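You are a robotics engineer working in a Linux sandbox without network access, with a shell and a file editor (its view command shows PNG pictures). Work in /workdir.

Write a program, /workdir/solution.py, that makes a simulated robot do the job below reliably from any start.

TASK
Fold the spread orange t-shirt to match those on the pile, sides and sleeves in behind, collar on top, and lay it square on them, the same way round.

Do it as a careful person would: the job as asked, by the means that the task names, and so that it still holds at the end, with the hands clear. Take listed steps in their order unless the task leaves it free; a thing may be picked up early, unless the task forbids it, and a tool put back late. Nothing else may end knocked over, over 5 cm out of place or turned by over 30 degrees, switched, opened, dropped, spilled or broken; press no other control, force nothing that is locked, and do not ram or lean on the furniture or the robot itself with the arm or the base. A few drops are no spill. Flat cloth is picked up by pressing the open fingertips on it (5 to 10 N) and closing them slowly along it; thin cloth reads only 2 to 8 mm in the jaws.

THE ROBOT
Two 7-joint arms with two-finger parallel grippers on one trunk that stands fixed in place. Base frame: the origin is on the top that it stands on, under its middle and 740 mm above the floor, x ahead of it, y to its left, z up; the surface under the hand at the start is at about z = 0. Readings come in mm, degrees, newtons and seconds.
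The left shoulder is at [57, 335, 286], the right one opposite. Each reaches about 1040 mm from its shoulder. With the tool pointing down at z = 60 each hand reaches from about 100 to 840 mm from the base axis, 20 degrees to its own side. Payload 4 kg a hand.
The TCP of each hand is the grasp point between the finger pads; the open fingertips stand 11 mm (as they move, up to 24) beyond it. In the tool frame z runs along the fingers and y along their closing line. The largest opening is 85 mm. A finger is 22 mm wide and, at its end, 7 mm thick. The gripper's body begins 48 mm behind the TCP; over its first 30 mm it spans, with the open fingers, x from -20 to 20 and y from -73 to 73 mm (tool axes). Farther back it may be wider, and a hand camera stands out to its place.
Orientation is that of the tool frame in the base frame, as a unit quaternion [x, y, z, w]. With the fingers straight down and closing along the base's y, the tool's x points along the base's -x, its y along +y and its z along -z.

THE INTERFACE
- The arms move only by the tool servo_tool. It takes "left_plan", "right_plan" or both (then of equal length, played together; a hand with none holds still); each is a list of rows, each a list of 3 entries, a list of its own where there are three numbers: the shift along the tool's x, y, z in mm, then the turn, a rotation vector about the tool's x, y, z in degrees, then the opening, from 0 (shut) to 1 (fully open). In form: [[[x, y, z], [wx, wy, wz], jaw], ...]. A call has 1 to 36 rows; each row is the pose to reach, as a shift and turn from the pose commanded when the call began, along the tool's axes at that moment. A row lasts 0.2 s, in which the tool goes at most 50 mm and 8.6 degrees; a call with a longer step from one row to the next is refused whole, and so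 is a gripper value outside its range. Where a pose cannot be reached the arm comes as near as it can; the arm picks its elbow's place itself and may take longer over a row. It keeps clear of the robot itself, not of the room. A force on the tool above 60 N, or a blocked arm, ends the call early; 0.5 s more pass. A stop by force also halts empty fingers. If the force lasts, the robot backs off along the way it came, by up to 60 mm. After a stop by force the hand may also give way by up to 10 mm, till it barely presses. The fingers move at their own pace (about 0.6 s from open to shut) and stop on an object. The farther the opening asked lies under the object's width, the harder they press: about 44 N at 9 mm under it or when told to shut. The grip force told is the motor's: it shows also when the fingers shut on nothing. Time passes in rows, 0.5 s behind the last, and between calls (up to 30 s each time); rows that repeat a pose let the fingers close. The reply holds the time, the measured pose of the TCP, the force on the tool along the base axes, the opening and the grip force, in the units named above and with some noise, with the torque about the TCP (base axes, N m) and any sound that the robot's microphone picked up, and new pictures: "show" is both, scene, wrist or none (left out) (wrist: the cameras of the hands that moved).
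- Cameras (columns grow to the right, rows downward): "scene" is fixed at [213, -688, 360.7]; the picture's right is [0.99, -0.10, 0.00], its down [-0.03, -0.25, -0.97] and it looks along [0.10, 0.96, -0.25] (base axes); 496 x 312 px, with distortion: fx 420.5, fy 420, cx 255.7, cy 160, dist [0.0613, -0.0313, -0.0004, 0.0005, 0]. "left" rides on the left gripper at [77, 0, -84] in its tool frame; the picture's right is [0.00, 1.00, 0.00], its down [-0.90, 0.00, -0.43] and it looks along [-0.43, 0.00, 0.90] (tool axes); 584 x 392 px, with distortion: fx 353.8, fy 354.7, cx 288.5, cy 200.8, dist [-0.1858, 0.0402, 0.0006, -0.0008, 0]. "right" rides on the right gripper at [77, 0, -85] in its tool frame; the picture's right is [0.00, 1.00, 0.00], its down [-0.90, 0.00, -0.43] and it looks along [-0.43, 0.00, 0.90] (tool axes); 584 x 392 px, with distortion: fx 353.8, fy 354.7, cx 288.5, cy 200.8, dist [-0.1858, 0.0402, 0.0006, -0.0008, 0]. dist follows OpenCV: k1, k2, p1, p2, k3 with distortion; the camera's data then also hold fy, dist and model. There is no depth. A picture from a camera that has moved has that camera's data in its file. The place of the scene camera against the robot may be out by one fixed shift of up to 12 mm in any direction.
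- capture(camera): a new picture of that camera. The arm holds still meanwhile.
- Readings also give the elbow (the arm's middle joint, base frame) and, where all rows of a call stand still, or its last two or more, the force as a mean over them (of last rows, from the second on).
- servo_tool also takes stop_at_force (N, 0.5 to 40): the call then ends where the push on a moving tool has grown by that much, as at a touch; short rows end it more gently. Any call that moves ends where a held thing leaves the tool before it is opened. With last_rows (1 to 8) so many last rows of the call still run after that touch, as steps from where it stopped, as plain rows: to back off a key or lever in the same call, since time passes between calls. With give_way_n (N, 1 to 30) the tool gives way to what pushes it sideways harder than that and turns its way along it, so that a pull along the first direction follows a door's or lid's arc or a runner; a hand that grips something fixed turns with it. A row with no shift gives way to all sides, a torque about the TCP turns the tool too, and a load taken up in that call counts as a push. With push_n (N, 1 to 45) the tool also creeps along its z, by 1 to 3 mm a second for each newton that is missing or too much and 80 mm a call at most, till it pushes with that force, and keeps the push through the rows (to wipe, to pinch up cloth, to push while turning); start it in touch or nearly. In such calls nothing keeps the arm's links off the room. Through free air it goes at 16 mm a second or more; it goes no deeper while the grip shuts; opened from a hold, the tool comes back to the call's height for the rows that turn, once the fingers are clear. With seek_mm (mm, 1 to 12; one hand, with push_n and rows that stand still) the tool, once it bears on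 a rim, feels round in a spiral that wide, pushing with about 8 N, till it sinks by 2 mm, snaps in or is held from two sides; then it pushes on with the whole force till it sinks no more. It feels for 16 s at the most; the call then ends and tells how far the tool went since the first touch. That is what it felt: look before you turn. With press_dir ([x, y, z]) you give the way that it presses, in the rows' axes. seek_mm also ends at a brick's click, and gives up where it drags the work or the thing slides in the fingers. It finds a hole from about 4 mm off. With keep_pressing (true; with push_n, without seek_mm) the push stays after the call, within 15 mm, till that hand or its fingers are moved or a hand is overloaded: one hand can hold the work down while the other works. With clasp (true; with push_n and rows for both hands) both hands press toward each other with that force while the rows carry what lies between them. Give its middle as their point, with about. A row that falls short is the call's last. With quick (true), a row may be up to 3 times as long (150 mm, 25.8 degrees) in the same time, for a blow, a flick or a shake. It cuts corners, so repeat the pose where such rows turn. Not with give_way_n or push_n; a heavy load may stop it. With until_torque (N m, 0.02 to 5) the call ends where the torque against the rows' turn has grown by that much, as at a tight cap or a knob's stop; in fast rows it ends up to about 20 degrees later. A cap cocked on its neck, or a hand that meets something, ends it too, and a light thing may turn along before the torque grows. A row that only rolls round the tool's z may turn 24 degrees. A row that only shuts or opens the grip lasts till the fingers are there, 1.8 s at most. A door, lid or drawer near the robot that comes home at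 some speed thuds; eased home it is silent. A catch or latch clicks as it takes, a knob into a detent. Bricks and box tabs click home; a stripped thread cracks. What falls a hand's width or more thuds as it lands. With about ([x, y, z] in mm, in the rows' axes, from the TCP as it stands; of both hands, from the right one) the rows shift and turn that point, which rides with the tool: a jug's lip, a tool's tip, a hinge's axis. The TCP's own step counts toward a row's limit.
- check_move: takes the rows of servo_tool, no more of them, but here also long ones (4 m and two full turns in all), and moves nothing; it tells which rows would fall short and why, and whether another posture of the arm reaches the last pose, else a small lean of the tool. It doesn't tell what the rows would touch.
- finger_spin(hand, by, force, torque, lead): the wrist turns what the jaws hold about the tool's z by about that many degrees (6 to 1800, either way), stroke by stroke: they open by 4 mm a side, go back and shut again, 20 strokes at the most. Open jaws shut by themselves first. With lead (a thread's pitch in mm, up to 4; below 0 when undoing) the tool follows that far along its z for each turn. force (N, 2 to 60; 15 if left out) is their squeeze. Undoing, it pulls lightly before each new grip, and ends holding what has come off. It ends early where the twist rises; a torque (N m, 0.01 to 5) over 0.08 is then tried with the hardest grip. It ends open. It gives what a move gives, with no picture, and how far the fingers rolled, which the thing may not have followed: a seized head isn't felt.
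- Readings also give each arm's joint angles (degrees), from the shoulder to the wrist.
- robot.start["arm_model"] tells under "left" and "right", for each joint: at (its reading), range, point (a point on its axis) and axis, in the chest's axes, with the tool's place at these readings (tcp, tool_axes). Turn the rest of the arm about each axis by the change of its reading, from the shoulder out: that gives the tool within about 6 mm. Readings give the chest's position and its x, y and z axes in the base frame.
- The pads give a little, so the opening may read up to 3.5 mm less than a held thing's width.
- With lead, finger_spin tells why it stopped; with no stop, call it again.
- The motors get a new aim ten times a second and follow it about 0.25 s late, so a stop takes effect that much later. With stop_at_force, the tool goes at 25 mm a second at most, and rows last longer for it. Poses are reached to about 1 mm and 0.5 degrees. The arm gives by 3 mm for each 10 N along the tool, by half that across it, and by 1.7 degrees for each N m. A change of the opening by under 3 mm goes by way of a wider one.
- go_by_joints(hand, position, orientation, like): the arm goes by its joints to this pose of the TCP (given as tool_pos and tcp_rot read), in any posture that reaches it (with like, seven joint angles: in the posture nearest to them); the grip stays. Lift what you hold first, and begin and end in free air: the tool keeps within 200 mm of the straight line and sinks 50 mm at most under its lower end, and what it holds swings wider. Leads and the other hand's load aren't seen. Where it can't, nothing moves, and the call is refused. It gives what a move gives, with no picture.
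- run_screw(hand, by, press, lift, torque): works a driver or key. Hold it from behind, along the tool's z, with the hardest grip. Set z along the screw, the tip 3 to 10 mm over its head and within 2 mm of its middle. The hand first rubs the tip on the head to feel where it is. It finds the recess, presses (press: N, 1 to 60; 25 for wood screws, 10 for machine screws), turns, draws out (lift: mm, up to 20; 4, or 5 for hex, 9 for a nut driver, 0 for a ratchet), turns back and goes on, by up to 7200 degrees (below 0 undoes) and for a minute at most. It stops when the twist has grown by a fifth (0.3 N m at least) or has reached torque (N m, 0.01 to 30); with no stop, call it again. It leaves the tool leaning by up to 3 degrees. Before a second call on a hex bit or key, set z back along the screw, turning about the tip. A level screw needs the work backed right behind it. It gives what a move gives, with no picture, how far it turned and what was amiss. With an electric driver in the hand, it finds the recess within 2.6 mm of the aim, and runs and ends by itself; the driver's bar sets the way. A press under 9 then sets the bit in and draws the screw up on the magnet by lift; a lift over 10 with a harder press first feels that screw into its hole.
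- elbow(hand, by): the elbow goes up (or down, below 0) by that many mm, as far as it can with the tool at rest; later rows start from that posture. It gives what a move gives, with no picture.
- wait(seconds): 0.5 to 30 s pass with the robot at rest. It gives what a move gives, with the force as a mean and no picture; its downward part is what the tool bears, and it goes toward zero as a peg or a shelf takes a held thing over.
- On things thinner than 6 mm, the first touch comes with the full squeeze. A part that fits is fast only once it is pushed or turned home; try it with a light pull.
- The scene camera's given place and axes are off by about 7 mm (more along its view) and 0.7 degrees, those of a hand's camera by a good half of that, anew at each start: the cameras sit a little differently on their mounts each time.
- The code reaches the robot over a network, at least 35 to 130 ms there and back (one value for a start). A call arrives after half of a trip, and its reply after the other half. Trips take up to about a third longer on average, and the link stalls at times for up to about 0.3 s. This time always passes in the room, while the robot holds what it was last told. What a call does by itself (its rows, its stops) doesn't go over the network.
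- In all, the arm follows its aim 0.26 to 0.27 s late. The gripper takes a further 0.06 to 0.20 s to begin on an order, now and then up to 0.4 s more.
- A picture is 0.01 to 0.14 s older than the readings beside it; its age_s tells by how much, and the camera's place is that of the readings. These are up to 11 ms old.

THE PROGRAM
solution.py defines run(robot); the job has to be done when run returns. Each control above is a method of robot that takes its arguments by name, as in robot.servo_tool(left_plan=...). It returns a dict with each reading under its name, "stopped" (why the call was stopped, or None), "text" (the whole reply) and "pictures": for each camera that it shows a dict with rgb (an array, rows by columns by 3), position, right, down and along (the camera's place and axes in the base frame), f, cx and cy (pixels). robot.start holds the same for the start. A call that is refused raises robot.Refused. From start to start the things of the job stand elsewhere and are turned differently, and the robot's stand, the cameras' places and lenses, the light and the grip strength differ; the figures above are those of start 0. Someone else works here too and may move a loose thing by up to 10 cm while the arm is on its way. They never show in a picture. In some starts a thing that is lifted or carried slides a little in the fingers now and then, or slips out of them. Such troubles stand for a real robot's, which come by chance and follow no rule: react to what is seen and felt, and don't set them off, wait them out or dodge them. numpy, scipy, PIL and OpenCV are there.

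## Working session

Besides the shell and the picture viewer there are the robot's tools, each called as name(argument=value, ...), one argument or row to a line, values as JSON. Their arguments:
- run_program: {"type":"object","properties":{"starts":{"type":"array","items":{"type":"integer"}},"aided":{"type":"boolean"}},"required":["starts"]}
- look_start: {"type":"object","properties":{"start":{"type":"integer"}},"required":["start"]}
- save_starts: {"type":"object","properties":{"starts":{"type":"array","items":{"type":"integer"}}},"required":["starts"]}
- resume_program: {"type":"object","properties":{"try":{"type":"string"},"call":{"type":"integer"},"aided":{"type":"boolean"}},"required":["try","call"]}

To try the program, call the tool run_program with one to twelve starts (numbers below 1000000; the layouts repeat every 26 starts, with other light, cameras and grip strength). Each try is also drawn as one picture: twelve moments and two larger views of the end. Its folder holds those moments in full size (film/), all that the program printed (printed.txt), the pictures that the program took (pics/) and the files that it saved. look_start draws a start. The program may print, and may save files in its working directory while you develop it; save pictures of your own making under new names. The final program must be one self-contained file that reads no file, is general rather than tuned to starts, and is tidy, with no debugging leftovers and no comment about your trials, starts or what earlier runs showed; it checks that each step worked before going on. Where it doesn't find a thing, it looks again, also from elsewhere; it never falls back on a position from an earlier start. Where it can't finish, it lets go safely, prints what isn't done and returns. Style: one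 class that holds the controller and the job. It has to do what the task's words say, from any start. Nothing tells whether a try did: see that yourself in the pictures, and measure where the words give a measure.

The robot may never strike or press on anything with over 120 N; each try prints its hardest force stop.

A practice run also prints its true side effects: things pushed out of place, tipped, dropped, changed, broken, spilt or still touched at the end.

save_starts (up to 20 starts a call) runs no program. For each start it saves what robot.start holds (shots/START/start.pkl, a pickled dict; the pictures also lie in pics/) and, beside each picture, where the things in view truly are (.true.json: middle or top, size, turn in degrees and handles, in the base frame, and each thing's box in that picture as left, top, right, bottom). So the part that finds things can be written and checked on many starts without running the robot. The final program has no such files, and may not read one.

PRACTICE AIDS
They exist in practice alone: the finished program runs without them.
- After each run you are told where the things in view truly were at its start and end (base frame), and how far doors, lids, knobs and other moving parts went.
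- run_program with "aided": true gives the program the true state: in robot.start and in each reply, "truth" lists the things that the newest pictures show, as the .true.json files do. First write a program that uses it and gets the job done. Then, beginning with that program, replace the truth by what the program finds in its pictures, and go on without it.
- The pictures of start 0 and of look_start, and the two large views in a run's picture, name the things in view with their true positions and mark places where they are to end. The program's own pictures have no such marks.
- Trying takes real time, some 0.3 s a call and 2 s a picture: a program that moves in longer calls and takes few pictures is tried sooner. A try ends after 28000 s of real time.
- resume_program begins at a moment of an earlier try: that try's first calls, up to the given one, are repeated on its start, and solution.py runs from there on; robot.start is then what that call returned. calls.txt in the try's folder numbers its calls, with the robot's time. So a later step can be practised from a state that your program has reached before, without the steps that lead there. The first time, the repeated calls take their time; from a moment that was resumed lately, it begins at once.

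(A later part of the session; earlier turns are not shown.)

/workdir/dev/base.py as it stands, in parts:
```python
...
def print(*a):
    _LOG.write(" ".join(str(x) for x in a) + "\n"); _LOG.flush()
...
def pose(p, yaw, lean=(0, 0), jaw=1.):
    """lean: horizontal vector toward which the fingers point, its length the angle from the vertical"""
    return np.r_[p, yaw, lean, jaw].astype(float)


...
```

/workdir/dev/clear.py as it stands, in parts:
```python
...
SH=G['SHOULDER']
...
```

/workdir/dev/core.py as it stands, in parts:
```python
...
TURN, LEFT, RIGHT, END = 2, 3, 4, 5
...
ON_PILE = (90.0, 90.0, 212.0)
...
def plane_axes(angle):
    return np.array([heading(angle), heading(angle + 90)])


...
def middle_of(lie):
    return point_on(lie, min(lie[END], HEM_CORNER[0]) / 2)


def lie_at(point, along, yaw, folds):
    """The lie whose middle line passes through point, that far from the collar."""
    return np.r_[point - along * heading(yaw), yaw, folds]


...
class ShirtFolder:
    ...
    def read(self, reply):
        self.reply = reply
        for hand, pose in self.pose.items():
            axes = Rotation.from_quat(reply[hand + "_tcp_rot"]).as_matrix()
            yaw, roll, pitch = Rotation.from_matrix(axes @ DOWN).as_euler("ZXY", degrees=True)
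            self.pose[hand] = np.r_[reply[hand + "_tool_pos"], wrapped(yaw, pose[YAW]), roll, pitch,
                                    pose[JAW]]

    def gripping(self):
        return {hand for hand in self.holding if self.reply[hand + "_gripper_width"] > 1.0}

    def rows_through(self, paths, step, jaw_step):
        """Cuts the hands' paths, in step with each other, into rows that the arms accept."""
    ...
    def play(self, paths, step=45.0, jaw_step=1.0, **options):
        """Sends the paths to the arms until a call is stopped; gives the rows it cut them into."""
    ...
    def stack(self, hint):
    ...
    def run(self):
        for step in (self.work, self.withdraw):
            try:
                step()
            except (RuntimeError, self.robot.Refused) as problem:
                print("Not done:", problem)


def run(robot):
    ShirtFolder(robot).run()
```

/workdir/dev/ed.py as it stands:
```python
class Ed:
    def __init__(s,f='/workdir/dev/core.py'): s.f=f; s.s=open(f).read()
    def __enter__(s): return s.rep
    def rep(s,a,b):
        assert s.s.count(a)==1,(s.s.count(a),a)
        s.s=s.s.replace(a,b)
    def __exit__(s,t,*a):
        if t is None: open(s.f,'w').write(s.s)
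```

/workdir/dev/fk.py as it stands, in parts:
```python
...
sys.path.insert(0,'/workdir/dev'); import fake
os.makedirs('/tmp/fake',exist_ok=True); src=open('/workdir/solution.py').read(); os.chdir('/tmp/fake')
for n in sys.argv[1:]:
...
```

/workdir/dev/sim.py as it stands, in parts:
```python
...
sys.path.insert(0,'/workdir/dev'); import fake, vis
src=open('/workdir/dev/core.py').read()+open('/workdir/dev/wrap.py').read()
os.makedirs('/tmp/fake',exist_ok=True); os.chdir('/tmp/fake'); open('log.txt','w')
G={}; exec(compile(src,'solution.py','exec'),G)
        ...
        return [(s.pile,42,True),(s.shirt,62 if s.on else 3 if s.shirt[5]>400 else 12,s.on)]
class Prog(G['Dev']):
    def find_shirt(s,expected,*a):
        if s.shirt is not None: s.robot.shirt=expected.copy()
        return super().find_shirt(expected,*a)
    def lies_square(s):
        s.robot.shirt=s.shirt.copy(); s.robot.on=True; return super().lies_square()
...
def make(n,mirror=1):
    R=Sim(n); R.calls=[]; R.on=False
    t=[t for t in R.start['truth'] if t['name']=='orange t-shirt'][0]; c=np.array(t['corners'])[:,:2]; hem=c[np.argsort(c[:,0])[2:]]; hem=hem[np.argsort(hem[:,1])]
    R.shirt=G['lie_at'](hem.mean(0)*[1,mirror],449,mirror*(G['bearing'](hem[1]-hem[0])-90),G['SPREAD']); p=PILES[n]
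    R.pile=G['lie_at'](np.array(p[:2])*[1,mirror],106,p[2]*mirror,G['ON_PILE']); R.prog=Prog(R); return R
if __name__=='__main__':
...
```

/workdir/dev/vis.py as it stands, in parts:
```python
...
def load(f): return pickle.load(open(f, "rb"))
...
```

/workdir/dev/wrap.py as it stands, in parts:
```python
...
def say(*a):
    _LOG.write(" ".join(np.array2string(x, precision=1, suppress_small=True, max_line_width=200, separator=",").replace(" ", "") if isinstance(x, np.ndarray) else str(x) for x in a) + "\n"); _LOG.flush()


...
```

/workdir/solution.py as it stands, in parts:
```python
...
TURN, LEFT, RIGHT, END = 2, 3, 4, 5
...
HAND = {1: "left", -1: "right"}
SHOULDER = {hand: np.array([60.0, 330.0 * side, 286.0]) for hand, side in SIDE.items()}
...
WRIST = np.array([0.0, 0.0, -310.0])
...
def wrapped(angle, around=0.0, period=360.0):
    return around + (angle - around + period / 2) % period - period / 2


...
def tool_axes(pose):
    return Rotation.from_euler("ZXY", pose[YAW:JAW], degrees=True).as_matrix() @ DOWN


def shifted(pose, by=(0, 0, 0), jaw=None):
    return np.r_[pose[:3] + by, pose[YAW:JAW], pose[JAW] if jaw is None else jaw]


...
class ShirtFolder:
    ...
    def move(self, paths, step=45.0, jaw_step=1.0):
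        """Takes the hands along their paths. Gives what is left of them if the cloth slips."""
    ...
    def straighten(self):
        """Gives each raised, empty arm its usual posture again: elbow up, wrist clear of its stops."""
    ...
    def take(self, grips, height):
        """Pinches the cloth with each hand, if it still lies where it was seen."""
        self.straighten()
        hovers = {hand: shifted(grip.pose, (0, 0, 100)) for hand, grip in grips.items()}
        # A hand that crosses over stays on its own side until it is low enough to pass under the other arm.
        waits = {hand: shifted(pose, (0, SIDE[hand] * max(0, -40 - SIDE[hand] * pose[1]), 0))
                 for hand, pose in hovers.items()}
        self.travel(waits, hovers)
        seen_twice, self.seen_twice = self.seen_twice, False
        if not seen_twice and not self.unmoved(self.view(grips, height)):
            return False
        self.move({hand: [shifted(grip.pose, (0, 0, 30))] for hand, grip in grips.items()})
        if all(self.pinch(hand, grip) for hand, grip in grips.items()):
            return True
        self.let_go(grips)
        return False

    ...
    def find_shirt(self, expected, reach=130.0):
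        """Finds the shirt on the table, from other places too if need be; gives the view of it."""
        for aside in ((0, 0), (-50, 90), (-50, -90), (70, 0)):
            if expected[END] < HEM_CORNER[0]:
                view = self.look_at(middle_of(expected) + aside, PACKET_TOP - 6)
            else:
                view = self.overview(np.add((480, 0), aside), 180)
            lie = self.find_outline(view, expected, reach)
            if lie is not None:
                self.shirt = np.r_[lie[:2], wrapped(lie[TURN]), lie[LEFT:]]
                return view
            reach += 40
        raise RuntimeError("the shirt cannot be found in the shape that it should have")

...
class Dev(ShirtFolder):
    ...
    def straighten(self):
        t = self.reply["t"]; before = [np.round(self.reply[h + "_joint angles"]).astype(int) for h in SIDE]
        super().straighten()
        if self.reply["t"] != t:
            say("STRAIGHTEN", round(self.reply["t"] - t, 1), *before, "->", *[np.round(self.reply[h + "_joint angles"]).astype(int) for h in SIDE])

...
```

View /workdir/tmp/o.png

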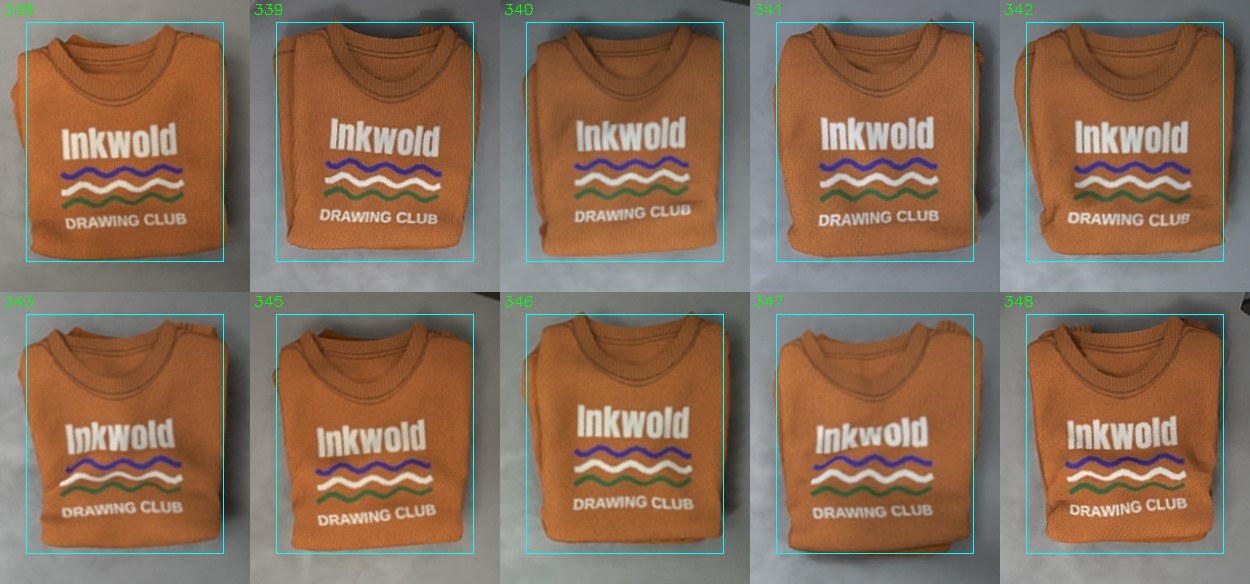

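```bash
cd /workdir; cat > dev/lean.py <<'E'
import sys; sys.path.insert(0,'/workdir/dev')
from clear import *
import inspect
def j2(h,q):
    w=q[:3]-310*G['tool_axes'](q)[:,2]-SH[h]; d=np.linalg.norm(w)
    return np.degrees(np.arctan2(np.hypot(*w[:2]),w[2])-np.arccos(np.clip((421**2+d*d-314**2)/(2*421*d),-1,1)))
lim=float(sys.argv[1])
for n in map(int,sys.argv[2:]):
    R=make(n); prog=R.prog; play=prog.play; out=[]
    def p2(paths,*a,**k):
        rows=play(paths,*a,**k); names=[f.function for f in inspect.stack()[1:6] if f.function not in('move','travel','move_on','method','p2')][:2]
        for h in rows:
            v=[j2(h,q) for q in rows[h]]
            if min(v)<lim: out.append(f"{h[0]}:{names[0]}<{names[1][:9]} {min(v):.0f}/{v[-1]:.0f}")
        return rows
    prog.play=p2; prog.run(); print(n,' | '.join(out))
E
python3 dev/lean.py 5 0 1 2 3 4 5 6 7 8 9 10 11 12; for n in 338 339 343 346 348; do grep -A2 -B3 "LAY_ON\|FIND_PRINT" runs/013_start$n/log.txt | grep "^       [lr]" | cut -c1-150; echo; done
```

```text
0 r:look_at<find_shir 2/9 | l:look_at<find_pile -9/18 | r:take<lift 3/23 | l:carry_through<lay_on_pi -14/-14 | l:lay_on_pile<carry_ove -13/44 | l:look_at<lies_squa -7/15
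1 l:look_at<find_shir 4/14 | r:look_at<find_shir 3/9 | l:look_at<find_pile -9/10 | r:take<lift 5/16 | l:carry_through<lay_on_pi -6/-6 | l:lay_on_pile<carry_ove -6/41 | l:look_at<lies_squa -11/7
2 r:look_at<find_shir 4/9 | l:look_at<find_pile -7/10 | l:carry_through<lay_on_pi -7/-7 | l:lay_on_pile<carry_ove -7/41 | l:look_at<lies_squa -11/7
3 r:look_at<find_shir 4/9 | l:look_at<find_pile -6/15 | l:carry_through<lay_on_pi -12/-12 | l:lay_on_pile<carry_ove -11/44 | l:look_at<lies_squa -7/12
4 r:look_at<find_shir 4/9 | l:look_at<find_pile -7/14 | l:carry_through<lay_on_pi -10/-10 | l:lay_on_pile<carry_ove -10/43 | l:look_at<lies_squa -9/9
5 l:look_at<find_shir 4/14 | r:look_at<find_shir 1/9 | l:look_at<find_pile -6/19 | l:slide<turn_roun 4/22 | r:take<lift 3/25 | l:carry_through<lay_on_pi -10/-10 | l:lay_on_pile<carry_ove -10/44 | l:look_at<lies_squa -6/15
6 l:look_at<find_shir 4/16 | r:look_at<find_shir 1/9 | l:look_at<find_pile -5/18 | l:slide<turn_roun 5/24 | r:take<lift 4/18 | l:carry_through<lay_on_pi 0/0 | l:lay_on_pile<carry_ove 0/41 | l:look_at<lies_squa -5/15
7 l:look_at<find_shir 4/15 | r:look_at<find_shir 1/9 | l:look_at<find_pile -2/21 | r:take<lift 4/18 | l:look_at<lies_squa 1/20
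8 r:look_at<find_shir 3/9 | l:look_at<find_pile -3/14 | l:carry_through<lay_on_pi -11/-11 | l:lay_on_pile<carry_ove -10/45 | l:look_at<lies_squa -6/13
9 l:look_at<find_shir -1/7 | r:look_at<find_shir 1/9 | l:look_at<find_pile -9/21 | r:take<lift 3/25 | l:carry_through<lay_on_pi -5/-5 | l:lay_on_pile<carry_ove -4/50
10 l:look_at<find_shir 1/9 | r:look_at<find_shir 1/9 | l:look_at<find_pile -12/17 | l:slide<turn_roun 5/27 | r:take<lift 4/18 | l:carry_through<lay_on_pi -1/-1 | l:lay_on_pile<carry_ove -0/38 | l:look_at<lies_squa -7/13
11 r:look_at<find_shir 3/9 | l:look_at<find_pile -8/7 | l:slide<turn_roun 4/34 | l:carry_through<lay_on_pi -22/-22 | l:lay_on_pile<carry_ove -18/39
12 r:look_at<find_shir 3/9 | l:look_at<find_pile -9/13 | l:carry_through<lay_on_pi -19/-19 | l:lay_on_pile<carry_ove -18/39 | l:look_at<lies_squa -15/6
       l [227.2,449.3,292.6,299.7,-0.2,0.1] Fz 0.3 w 6.0 gf 15.9 [-4,-15,24,121,6,73,-95]
       r [304.7,313.7,292.9,-60.4,0.2,40.2] Fz -1.0 w 6.0 gf 21.0 [31,52,-56,61,10,57,52]
       l [375.2,532.6,76.4,299.7,-24.2,-0.2] Fz 1.3 w 6.0 gf 15.7 [-16,46,27,95,-16,69,-71]
       l [386.,538.6,173.3,299.5,-24.1,-0.1] Fz -0.1 w 29.9 gf 0.1 [-15,38,29,87,-13,83,-73]
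       r [446.9,376.,172.8,-60.1,5.9,40.1] Fz -0.3 w 30.1 gf 0.1 [39,73,-51,30,14,64,69]
       l [348.,453.4,381.2,59.9,-0.,24.9] Fz 0.4 w 85.0 gf 0.0 [-2,18,46,81,-19,110,166]
       r [429.6,-339.1,330.3,-130.2,-0.,-0.1] Fz 0.3 w 85.5 gf 0.1 [-25,10,-28,92,5,79,46]

       l [267.,462.8,282.1,238.7,-0.4,0.1] Fz -1.2 w 7.2 gf 12.8 [-7,-8,22,118,4,69,-31]
       r [190.,330.7,279.9,-121.2,-11.8,40.2] Fz 0.4 w 7.3 gf 11.5 [115,34,53,92,128,-30,-165]
       l [411.4,378.8,77.1,239.1,-25.9,0.1] Fz 1.1 w 7.4 gf 12.6 [9,41,10,102,8,60,-64]
       l [419.9,373.7,171.8,239.2,-25.8,0.2] Fz -0.6 w 29.8 gf 0.1 [10,32,10,95,8,75,-62]
       r [326.7,225.2,167.,-121.1,-26.,39.8] Fz 1.2 w 29.3 gf 0.0 [74,36,31,111,77,-41,-96]
       l [320.2,387.6,382.,60.,-0.1,25.] Fz 1.3 w 83.7 gf 0.0 [90,-26,91,91,4,101,118]
       r [429.9,-339.6,331.6,-130.1,-0.2,-0.2] Fz 0.6 w 82.5 gf 0.0 [50,13,65,94,168,-81,-114]

       l [146.5,537.,284.6,302.5,-0.2,0.] Fz 0.0 w 6.9 gf 14.8 [9,-24,53,121,20,75,-87]
       r [228.9,405.5,289.1,-57.1,0.1,40.] Fz -0.2 w 6.2 gf 13.1 [46,62,-67,45,30,64,41]
       l [285.7,627.4,77.3,302.6,-26.2,-0.4] Fz 1.6 w 6.9 gf 14.3 [-18,54,52,95,-28,74,-44]
       l [296.6,631.5,172.5,302.6,-26.1,-0.3] Fz 1.0 w 29.5 gf 0.1 [-16,46,57,88,-22,87,-47]
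       r [366.9,468.3,168.4,-57.3,13.8,46.2] Fz 0.3 w 29.9 gf 0.1 [44,78,-67,32,31,52,67]
       l [265.9,547.6,382.5,60.4,0.,24.8] Fz -0.4 w 83.5 gf 0.0 [82,-46,80,81,24,117,120]
       r [429.6,-340.9,329.9,-129.9,-0.1,0.4] Fz 0.4 w 84.8 gf 0.1 [-42,14,-50,92,10,79,41]

       l [282.1,340.,280.4,288.4,-0.3,-0.] Fz 0.0 w 7.0 gf 17.1 [21,-11,20,121,4,70,-112]
       r [331.8,194.2,283.7,-71.6,0.4,40.1] Fz -0.5 w 6.3 gf 16.2 [5,58,-89,88,45,52,20]
       l [438.5,395.5,78.8,288.4,-26.,0.2] Fz 0.3 w 7.0 gf 17.4 [2,47,24,91,-17,73,-81]
       l [452.1,400.1,173.5,288.5,-25.8,0.2] Fz -0.2 w 29.7 gf 0.0 [2,40,25,83,-14,87,-83]
       r [497.6,227.8,170.9,-71.6,-22.2,39.8] Fz 0.3 w 29.9 gf 0.1 [24,82,-85,25,38,89,49]
       l [396.8,324.4,383.6,60.3,-0.2,25.4] Fz 0.0 w 83.8 gf 0.0 [22,18,53,83,-27,108,148]
       r [431.1,-339.2,325.7,-130.1,-0.6,-0.1] Fz -0.1 w 84.3 gf 0.1 [-56,36,-92,92,35,90,13]

       l [178.6,593.9,286.1,256.8,0.,0.] Fz -0.3 w 6.2 gf 19.9 [-19,-3,46,112,2,69,-13]
       r [152.3,441.6,282.8,-103.2,-33.9,36.2] Fz 0.0 w 5.9 gf 17.8 [52,52,-45,63,6,36,-10]
       l [335.7,556.6,77.1,256.9,-26.2,0.] Fz 1.5 w 6.2 gf 19.3 [-6,42,30,105,-2,56,-43]
       l [347.1,552.3,171.5,256.9,-26.2,0.] Fz 0.7 w 29.2 gf 0.1 [-3,33,33,99,2,71,-44]
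       r [304.3,386.6,169.9,-103.5,-26.2,39.6] Fz -0.1 w 30.0 gf 0.0 [37,59,-47,73,11,24,5]
       l [253.8,535.2,382.6,60.,-0.1,25.1] Fz -0.9 w 83.7 gf 0.1 [78,-42,81,84,21,115,123]
       r [429.8,-339.4,325.1,-129.8,0.,0.4] Fz 0.4 w 83.5 gf 0.0 [-43,14,-52,93,11,78,40]
```

```bash
cd /workdir; grep -n -i "variant\|getcwd\|hash" runs/010_start1/solution.py | head; cat > /tmp/e.py <<'E'
import sys; sys.path.insert(0,'/workdir/dev')
from ed import Ed
with Ed() as rep:
    rep("FOLDED = (90.0, 90.0, 228.0)","FOLDED = (87.0, 87.0, 234.0)")
    rep("WRIST_REACH = (285.0, 710.0)\n","WRIST_REACH = (285.0, 710.0)\nUPPER_ARM = 421.0\nFOREARM = 314.0\n")
    rep('''def point_on(lie,''','''def wrist_of(pose):
    return pose[:3] + tool_axes(pose) @ WRIST


def point_on(lie,''')
    rep('''    def travel(self, *stops):
        """Moves empty hands through the stops, clear above the cloth; a stop has a pose per hand."""
        risen = {hand: shifted(self.pose[hand], (0, 0, max(0, 125 - self.pose[hand][Z]))) for hand in stops[0]}
        self.move({hand: [stop[hand] for stop in (risen, *stops)] for hand in risen})
''','''    @staticmethod
    def set_out(hand, pose):
        """The pose, moved out so far that the upper arm leans forward; upright, the shoulder spins."""
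        out = wrist_of(pose) - SHOULDER[hand] - (0, 0, UPPER_ARM)
        needed = np.sqrt(max((FOREARM + 45) ** 2 - out[2] ** 2, 0))
        return shifted(pose, np.r_[out[:2] * max(needed / np.linalg.norm(out[:2]) - 1, 0), 0])

    def travel(self, *stops):
        """Moves empty hands through the stops, clear above the cloth; a stop has a pose per hand."""
        for first_try in (True, False):
            paths = {hand: [shifted(self.pose[hand], (0, 0, max(0, 125 - self.pose[hand][Z])))]
                     for hand in stops[0]}
            for stop in stops:
                for hand, path in paths.items():
                    way = np.linspace(path[-1], stop[hand], 5)
                    path += [self.set_out(hand, pose) for pose in way[1:-1]] + [stop[hand]]
            try:
                return self.move(paths)
            except RuntimeError:
                if self.reply["stopped"] or not first_try:
                    raise
                self.straighten()
''')
    rep('''            wrist = pose[:3] + tool_axes(pose) @ WRIST
            if np.linalg.norm((wrist - SHOULDER[HAND[side]])[:2]) > 345:
''','''            if np.linalg.norm(self.set_out(HAND[side], pose) - pose) < 12:
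''')
    rep('''        self.travel({hand: shifted(above, (0, 0, 110))})
''','''        self.straighten()
        self.travel({hand: shifted(above, (0, 0, 110))})
''')
E
python3 /tmp/e.py;  python3 dev/lean.py 5 0 1 5 10 11 12; python3 dev/clear.py 0 1 5 6 8 10 11 12 -1
```

```text
445:    print("variant", k)
0 l:look_at<find_pile 3/18 | l:carry_through<lay_on_pi -14/-14 | l:lay_on_pile<carry_ove -14/44 | l:look_at<lies_squa 2/15
1 l:look_at<find_pile 4/10 | l:carry_through<lay_on_pi -7/-7 | l:lay_on_pile<carry_ove -6/41 | l:look_at<lies_squa 3/7
5 l:look_at<find_pile 4/19 | l:carry_through<lay_on_pi -11/-11 | l:lay_on_pile<carry_ove -10/44 | l:look_at<lies_squa 4/15
10 l:look_at<find_pile 3/17 | l:carry_through<lay_on_pi -1/-1 | l:lay_on_pile<carry_ove -1/39 | l:look_at<lies_squa 3/13
11 l:look_at<find_pile 4/7 | l:carry_through<lay_on_pi -22/-22 | l:lay_on_pile<carry_ove -20/39
12 l:look_at<find_pile 3/13 | l:carry_through<lay_on_pi -19/-19 | l:lay_on_pile<carry_ove -19/40 | l:look_at<lies_squa 3/6
0 fold3 67  [368,663] r26 p20 | fold4 16 hand/fore [329,660] r26 p20 | fold5 8 cam/cam [271,689] r8 p22 | find 187  [431,566] r0 p25 | lift 59  [286,516] r8 p34 | lay_ 64  [315,710] r26 p44 | lies 114  [434,710] r26 p42
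1 fold3 40 fore/hand [346,669] r26 p20 | fold4 39 hand/fore [349,665] r26 p20 | fold5 11 cam/cam [274,641] r6 p22 | find 168  [435,575] r0 p25 | lift 32 hand/cam [286,575] r8 p22 | lay_ 29 upper/finger [298,652] r46 p40 | lies 91  [404,525] r26 p40
5 fold3 40 col/finger [359,591] r26 p22 | fold4 14 fore/fore [274,680] r24 p20 | fold5 11 cam/cam [276,707] r24 p22 | find 197  [398,575] r0 p25 | lift 64  [285,516] r6 p36 | lay_ 57  [323,711] r26 p46 | lies 132  [416,703] r26 p46
6 fold3 61  [399,613] r26 p20 | fold4 21 hand/fore [280,709] r26 p20 | fold5 11 cam/cam [275,708] r16 p22 | find 197  [411,567] r0 p25 | lift 45  [286,516] r6 p28 | lay_ 31 upper/hand [309,680] r42 p40 | lies 91  [391,619] r26 p40
8 fold3 76  [313,657] r26 p20 | fold4 30 hand/fore [324,634] r26 p20 | fold5 6 cam/cam [274,680] r6 p22 | find 125  [465,564] r0 p25 | lift 50  [286,564] r6 p30 | lay_ 61  [318,718] r26 p40 | lies 92  [434,718] r26 p40
10 fold3 56  [324,599] r26 p20 | fold4 55  [288,654] r26 p20 | fold5 11 cam/cam [270,656] r8 p22 | find 197  [438,563] r0 p25 | lift 40 hand/cam [291,516] r6 p26 | lay_ 30 upper/hand [311,696] r46 p40 | lies 91  [383,591] r24 p40
11 fold3 60  [313,687] r26 p20 | fold4 35 hand/fore [354,638] r26 p20 | fold5 11 cam/cam [275,652] r8 p22 | find 116  [442,566] r0 p25 | lift 50  [287,558] r6 p30 | lay_ 61  [317,643] r26 p40 | lies 91  [485,643] r26 p40
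12 fold3 70  [307,658] r26 p20 | fold4 36 hand/fore [323,621] r26 p20 | fold5 11 cam/cam [272,668] r6 p22 | find 130  [431,558] r0 p25 | lift 50  [287,558] r6 p30 | lay_ 33 upper/finger [317,664] r26 p40 | lies 91  [402,664] r26 p40
-1 fold4 40 hand/fore [346,669] r26 p20 | fold3 39 fore/hand [349,665] r26 p20 | fold5 11 cam/cam [274,641] r6 p22 | find 168  [436,575] r0 p25 | lift 32 cam/hand [286,575] r8 p22 | lay_ 30 finger/upper [298,652] r46 p40 | lies 91  [404,524] r26 p40
```

```bash
cd /workdir; sed -n 438,447p runs/010_start1/solution.py; cat > /tmp/e.py <<'E'
import sys; sys.path.insert(0,'/workdir/dev')
from ed import Ed
with Ed() as rep:
    rep("(FOREARM + 45)","(FOREARM + 55)")
    rep("stop[hand], 5)","stop[hand], 7)")
    rep("pose) - pose) < 12","pose) - pose) < 22")
E
python3 /tmp/e.py;  python3 dev/lean.py 7 0 1 5 10 11 12; ls shots
```

```text
    go(b, {h: path[5:]}, "T3", step=20, show="both"); b.keep("T3")
    b.log("T3", [h])
    let_go(b, [h], 0.4)

def run(robot):
    b = Base(robot)
    k = int(np.argmin(np.abs(np.array(KEYS) - robot.start["pictures"]["scene"]["position"][1])))
    print("variant", k)
    true_frame(robot)
    home(b)
0 l:look_at<find_pile 6/18 | l:carry_through<lay_on_pi -14/-14 | l:lay_on_pile<carry_ove -14/44 | l:look_at<lies_squa 6/15
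1 l:look_at<find_pile 7/10 | l:carry_through<lay_on_pi -7/-7 | l:lay_on_pile<carry_ove -6/41 | l:look_at<lies_squa 6/7
5 l:look_at<find_pile 7/19 | l:carry_through<lay_on_pi -11/-11 | l:lay_on_pile<carry_ove -10/44 | l:look_at<lies_squa 6/15
10 l:look_at<find_pile 6/17 | l:carry_through<lay_on_pi -1/-1 | l:lay_on_pile<carry_ove -1/39 | l:look_at<lies_squa 6/13
11 l:look_at<find_pile 7/7 | l:slide<turn_roun 7/34 | l:carry_through<lay_on_pi -22/-22 | l:lay_on_pile<carry_ove -20/39
12 l:look_at<find_pile 6/13 | l:carry_through<lay_on_pi -19/-19 | l:lay_on_pile<carry_ove -19/40 | l:look_at<lies_squa 6/6
0
1
10
105
11
12
131
157
183
2
209
235
261
27
287
3
4
5
53
6
7
79
8
9
```

```bash
cd /workdir; ls runs/013_start338/pics | head -4; cat > dev/faults.py <<'E'


# ---- fault injection (development only)
import inspect
class Faulty(Dev):
    plan = {}
    count = {}
    current = None

    def tick(self, name):
        self.count[name] = self.count.get(name, 0) + 1
        return self.plan.get(f"{name}{self.count[name]}")

    def move(self, paths, step=45.0, jaw_step=1.0):
        names = [f.function for f in inspect.stack()[1:3]]
        name = {("move_on", "fold"): "fold", ("carry_through", "lay_on_pile"): "carry", ("move_on", "lay_on_pile"): "down"}.get(tuple(names))
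        fault = name and len(self.holding) == 2 and self.tick(name)
        if not fault:
            return super().move(paths, step, jaw_step)
        hands, part = fault
        rows = self.rows_through({h: list(p) for h, p in paths.items()}, step, jaw_step)
        k = int(part * len(rows["left"]))
        self.play({h: r[:k] for h, r in rows.items()}, step)
        self.play({h: [shifted(self.pose[h], jaw=0.3)] * 4 + [shifted(self.pose[h], (0, 0, 25), jaw=0.3), shifted(self.pose[h], (0, 0, 25), jaw=0.0)] for h in hands})
        self.holding = self.gripping()
        say("FAULT slip", name, hands, "holding", self.holding)
        return {h: r[k:] for h, r in rows.items()}

    def side_plan(self, fold):
        fault = self.tick("plan")
        if fault:
            self.shirt = self.shirt + np.r_[fault, 0, 0, 0]; say("FAULT shirt")
        return super().side_plan(fold)

    def find_pile(self, hint):
        super().find_pile(hint)
        fault = self.tick("pile")
        if fault:
            self.pile = self.pile + np.r_[fault, 0, 0, 0]; say("FAULT pile")

    def pinch(self, hand, grip):
        fault = self.tick("pinch")
        if fault:
            grip = SimpleNamespace(**vars(grip)); grip.pose = shifted(grip.pose, np.r_[fault * grip.outward, 0]); say("FAULT pinch")
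        return super().pinch(hand, grip)

    def lay_on_pile(self, rise, length):
        fault = self.tick("lay")
        if not fault:
            return super().lay_on_pile(rise, length)
        true = self.pile
        self.pile = lie_at(middle_of(true) + np.array(fault[:2]) @ plane_axes(true[TURN]), 106, true[TURN] + fault[2], ON_PILE)
        self.find_print = lambda view, near: near
        say("FAULT lay")
        r = super().lay_on_pile(rise, length)
        del self.find_print
        self.pile = true
        return r


def run(robot):
    key = min(PLANS, key=lambda k: np.linalg.norm(np.subtract(k, robot.start["pictures"]["scene"]["position"])))
    d = Faulty(robot); d.plan = PLANS[key]; say("PLAN", d.plan)
    try:
        d.run()
    finally:
        say("END t", d.reply["t"], "real", round(time.time() - d.t0), "shirt", d.shirt, "pile", d.pile, None if d.pile is None else middle_of(d.pile), "mount", *d.mount_error.values())
E
cat > dev/mkfault.py <<'E'
import json,sys,glob
plans=eval(sys.argv[1]); out={}
for n,p in plans.items():
    f=glob.glob(f'/workdir/runs/*_start{n}/pics/000_scene.json')
    j=json.load(open(f[0])); out[tuple(j['position'])]=p
open('/workdir/solution.py','w').write(''.join(open('/workdir/dev/'+f).read() for f in('core.py','wrap.py','faults.py'))+'\nPLANS = '+repr(out)+'\n')
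print(len(out),list(out))
E
python3 dev/mkfault.py "{338:{'fold1':(['right'],.4)},339:{'fold2':(['right'],.4)},340:{'fold3':(['left'],.55)},341:{'carry1':(['right'],.7)},342:{'carry2':(['left'],.3)},343:{'plan1':(30,-40,0),'pile1':(-30,-70,0)},345:{'pinch2':45,'pinch9':50},346:{'fold1':(['left','right'],.3)},347:{'carry1':(['left','right'],.5)},348:{'down1':(['right'],.5)},349:{'lay1':(0,10,15)},350:{'lay1':(28,-22,0)}}"
```

```text
000_left.json
000_left.png
000_right.json
000_right.png
12 [(1009.3, -172.2, 300.8), (207.9, 623.8, 384.1), (972.1, -164.6, 420.3), (962.8, -20.5, 320.6), (920.3, -246.5, 463.6), (719.7, -450.0, 336.9), (1011.8, 308.7, 418.4), (877.3, -506.7, 406.0), (984.5, 282.7, 382.5), (932.6, 291.4, 370.4), (910.3, -231.9, 389.9), (978.9, -217.3, 347.7)]
```

```bash
cd /workdir; sed -e "s#open('/workdir/dev/wrap.py').read()#open('/workdir/dev/wrap.py').read()+open('/workdir/dev/faults.py').read()#; s/G\['Dev'\]/G['Faulty']/; s/R.prog=Prog(R);/R.prog=Prog(R); R.prog.plan={'fold1':(['right'],.4),'carry2':(['left'],.3),'down1':(['right'],.5),'pile1':(-30,-70,0),'pinch2':45,'lay1':(28,-22,0)};/" dev/sim.py > dev/simf.py; python3 dev/simf.py 1; grep -v "^   " /tmp/fake/log.txt | tail -32 | cut -c1-120
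```

```text
1 t 232.0 calls 102 views 17 [-1.9  2.1  0. ]
FAULT pile
SLIDE -> [575.7,-96.,172.1,86.9,86.9,233.6]
VIEW 10 t=116.8 real=4 ['left'] 12.0
FIND_OUTLINE -> [575.8,-96.1,172.1,86.8,86.8,233.5]
VIEW 11 t=123.2 real=4 ['left', 'right'] 12.0
STRAY 12.0 0
UNMOVED -> True
PINCH -> True
PINCH -> True
FAULT lay
FAULT slip carry ['left'] holding {'left', 'right'}
PUT_BACK -> None
LAY_ON_PILE -> None
VIEW 12 t=161.2 real=5 ['left'] 12.0
FIND_OUTLINE -> [575.8,-96.2,172.1,86.6,86.6,233.2]
VIEW 13 t=164.6 real=5 ['left'] 42.0
VIEW 14 t=171.0 real=5 ['left'] 42.0
FIND_OUTLINE -> [210.1,420.5,-31.,89.9,89.9,211.7]
READ_PILE -> True
SLIDE -> [575.5,-26.,172.1,86.6,86.6,233.2]
VIEW 15 t=185.0 real=6 ['left'] 12.0
FIND_OUTLINE -> [575.6,-26.1,172.1,86.5,86.5,233.1]
PINCH -> True
PINCH -> True
VIEW 16 t=213.6 real=6 ['left'] 42.0
FIND_PRINT -> [208.3,422.7,-31.,90.,90.,212.]
FAULT slip down ['right'] holding {'left', 'right'}
LAY_ON_PILE -> True
VIEW 17 t=232.0 real=6 ['left'] 62.0
FIND_PRINT -> [206.5,423.7,-31.,90.,90.,212.]
STRAY 35.0 0
LIES_SQUARE -> True
```

```bash
cd /workdir; cat > /tmp/e.py <<'E'
import sys; sys.path.insert(0,'/workdir/dev')
from ed import Ed
with Ed() as rep:
    rep('''        seen_twice, self.seen_twice = self.seen_twice, False
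        if not seen_twice and''','''        if not self.seen_twice and''')
    rep('''                self.shirt = np.r_[lie[:2], wrapped(lie[TURN]), lie[LEFT:]]
''','''                self.shirt = np.r_[lie[:2], wrapped(lie[TURN]), lie[LEFT:]]
                self.seen_twice = False
''')
E
python3 /tmp/e.py; python3 dev/mkfault.py "{338:{'fold1':(['right'],.4)},339:{'fold2':(['right'],.4)},340:{'fold3':(['left'],.55)},341:{'carry1':(['right'],.7)},342:{'carry2':(['left'],.3)},343:{'plan1':(30,-40,0),'pile1':(-30,70,0)},345:{'pinch2':45,'pinch9':50},346:{'fold1':(['left','right'],.3)},347:{'carry1':(['left','right'],.5)},348:{'down1':(['right'],.5)},349:{'lay1':(0,10,15)},350:{'lay1':(28,-22,0)}}" >/dev/null; python3 -c "import ast;ast.parse(open('solution.py').read())"
```

```text
(no output)
```

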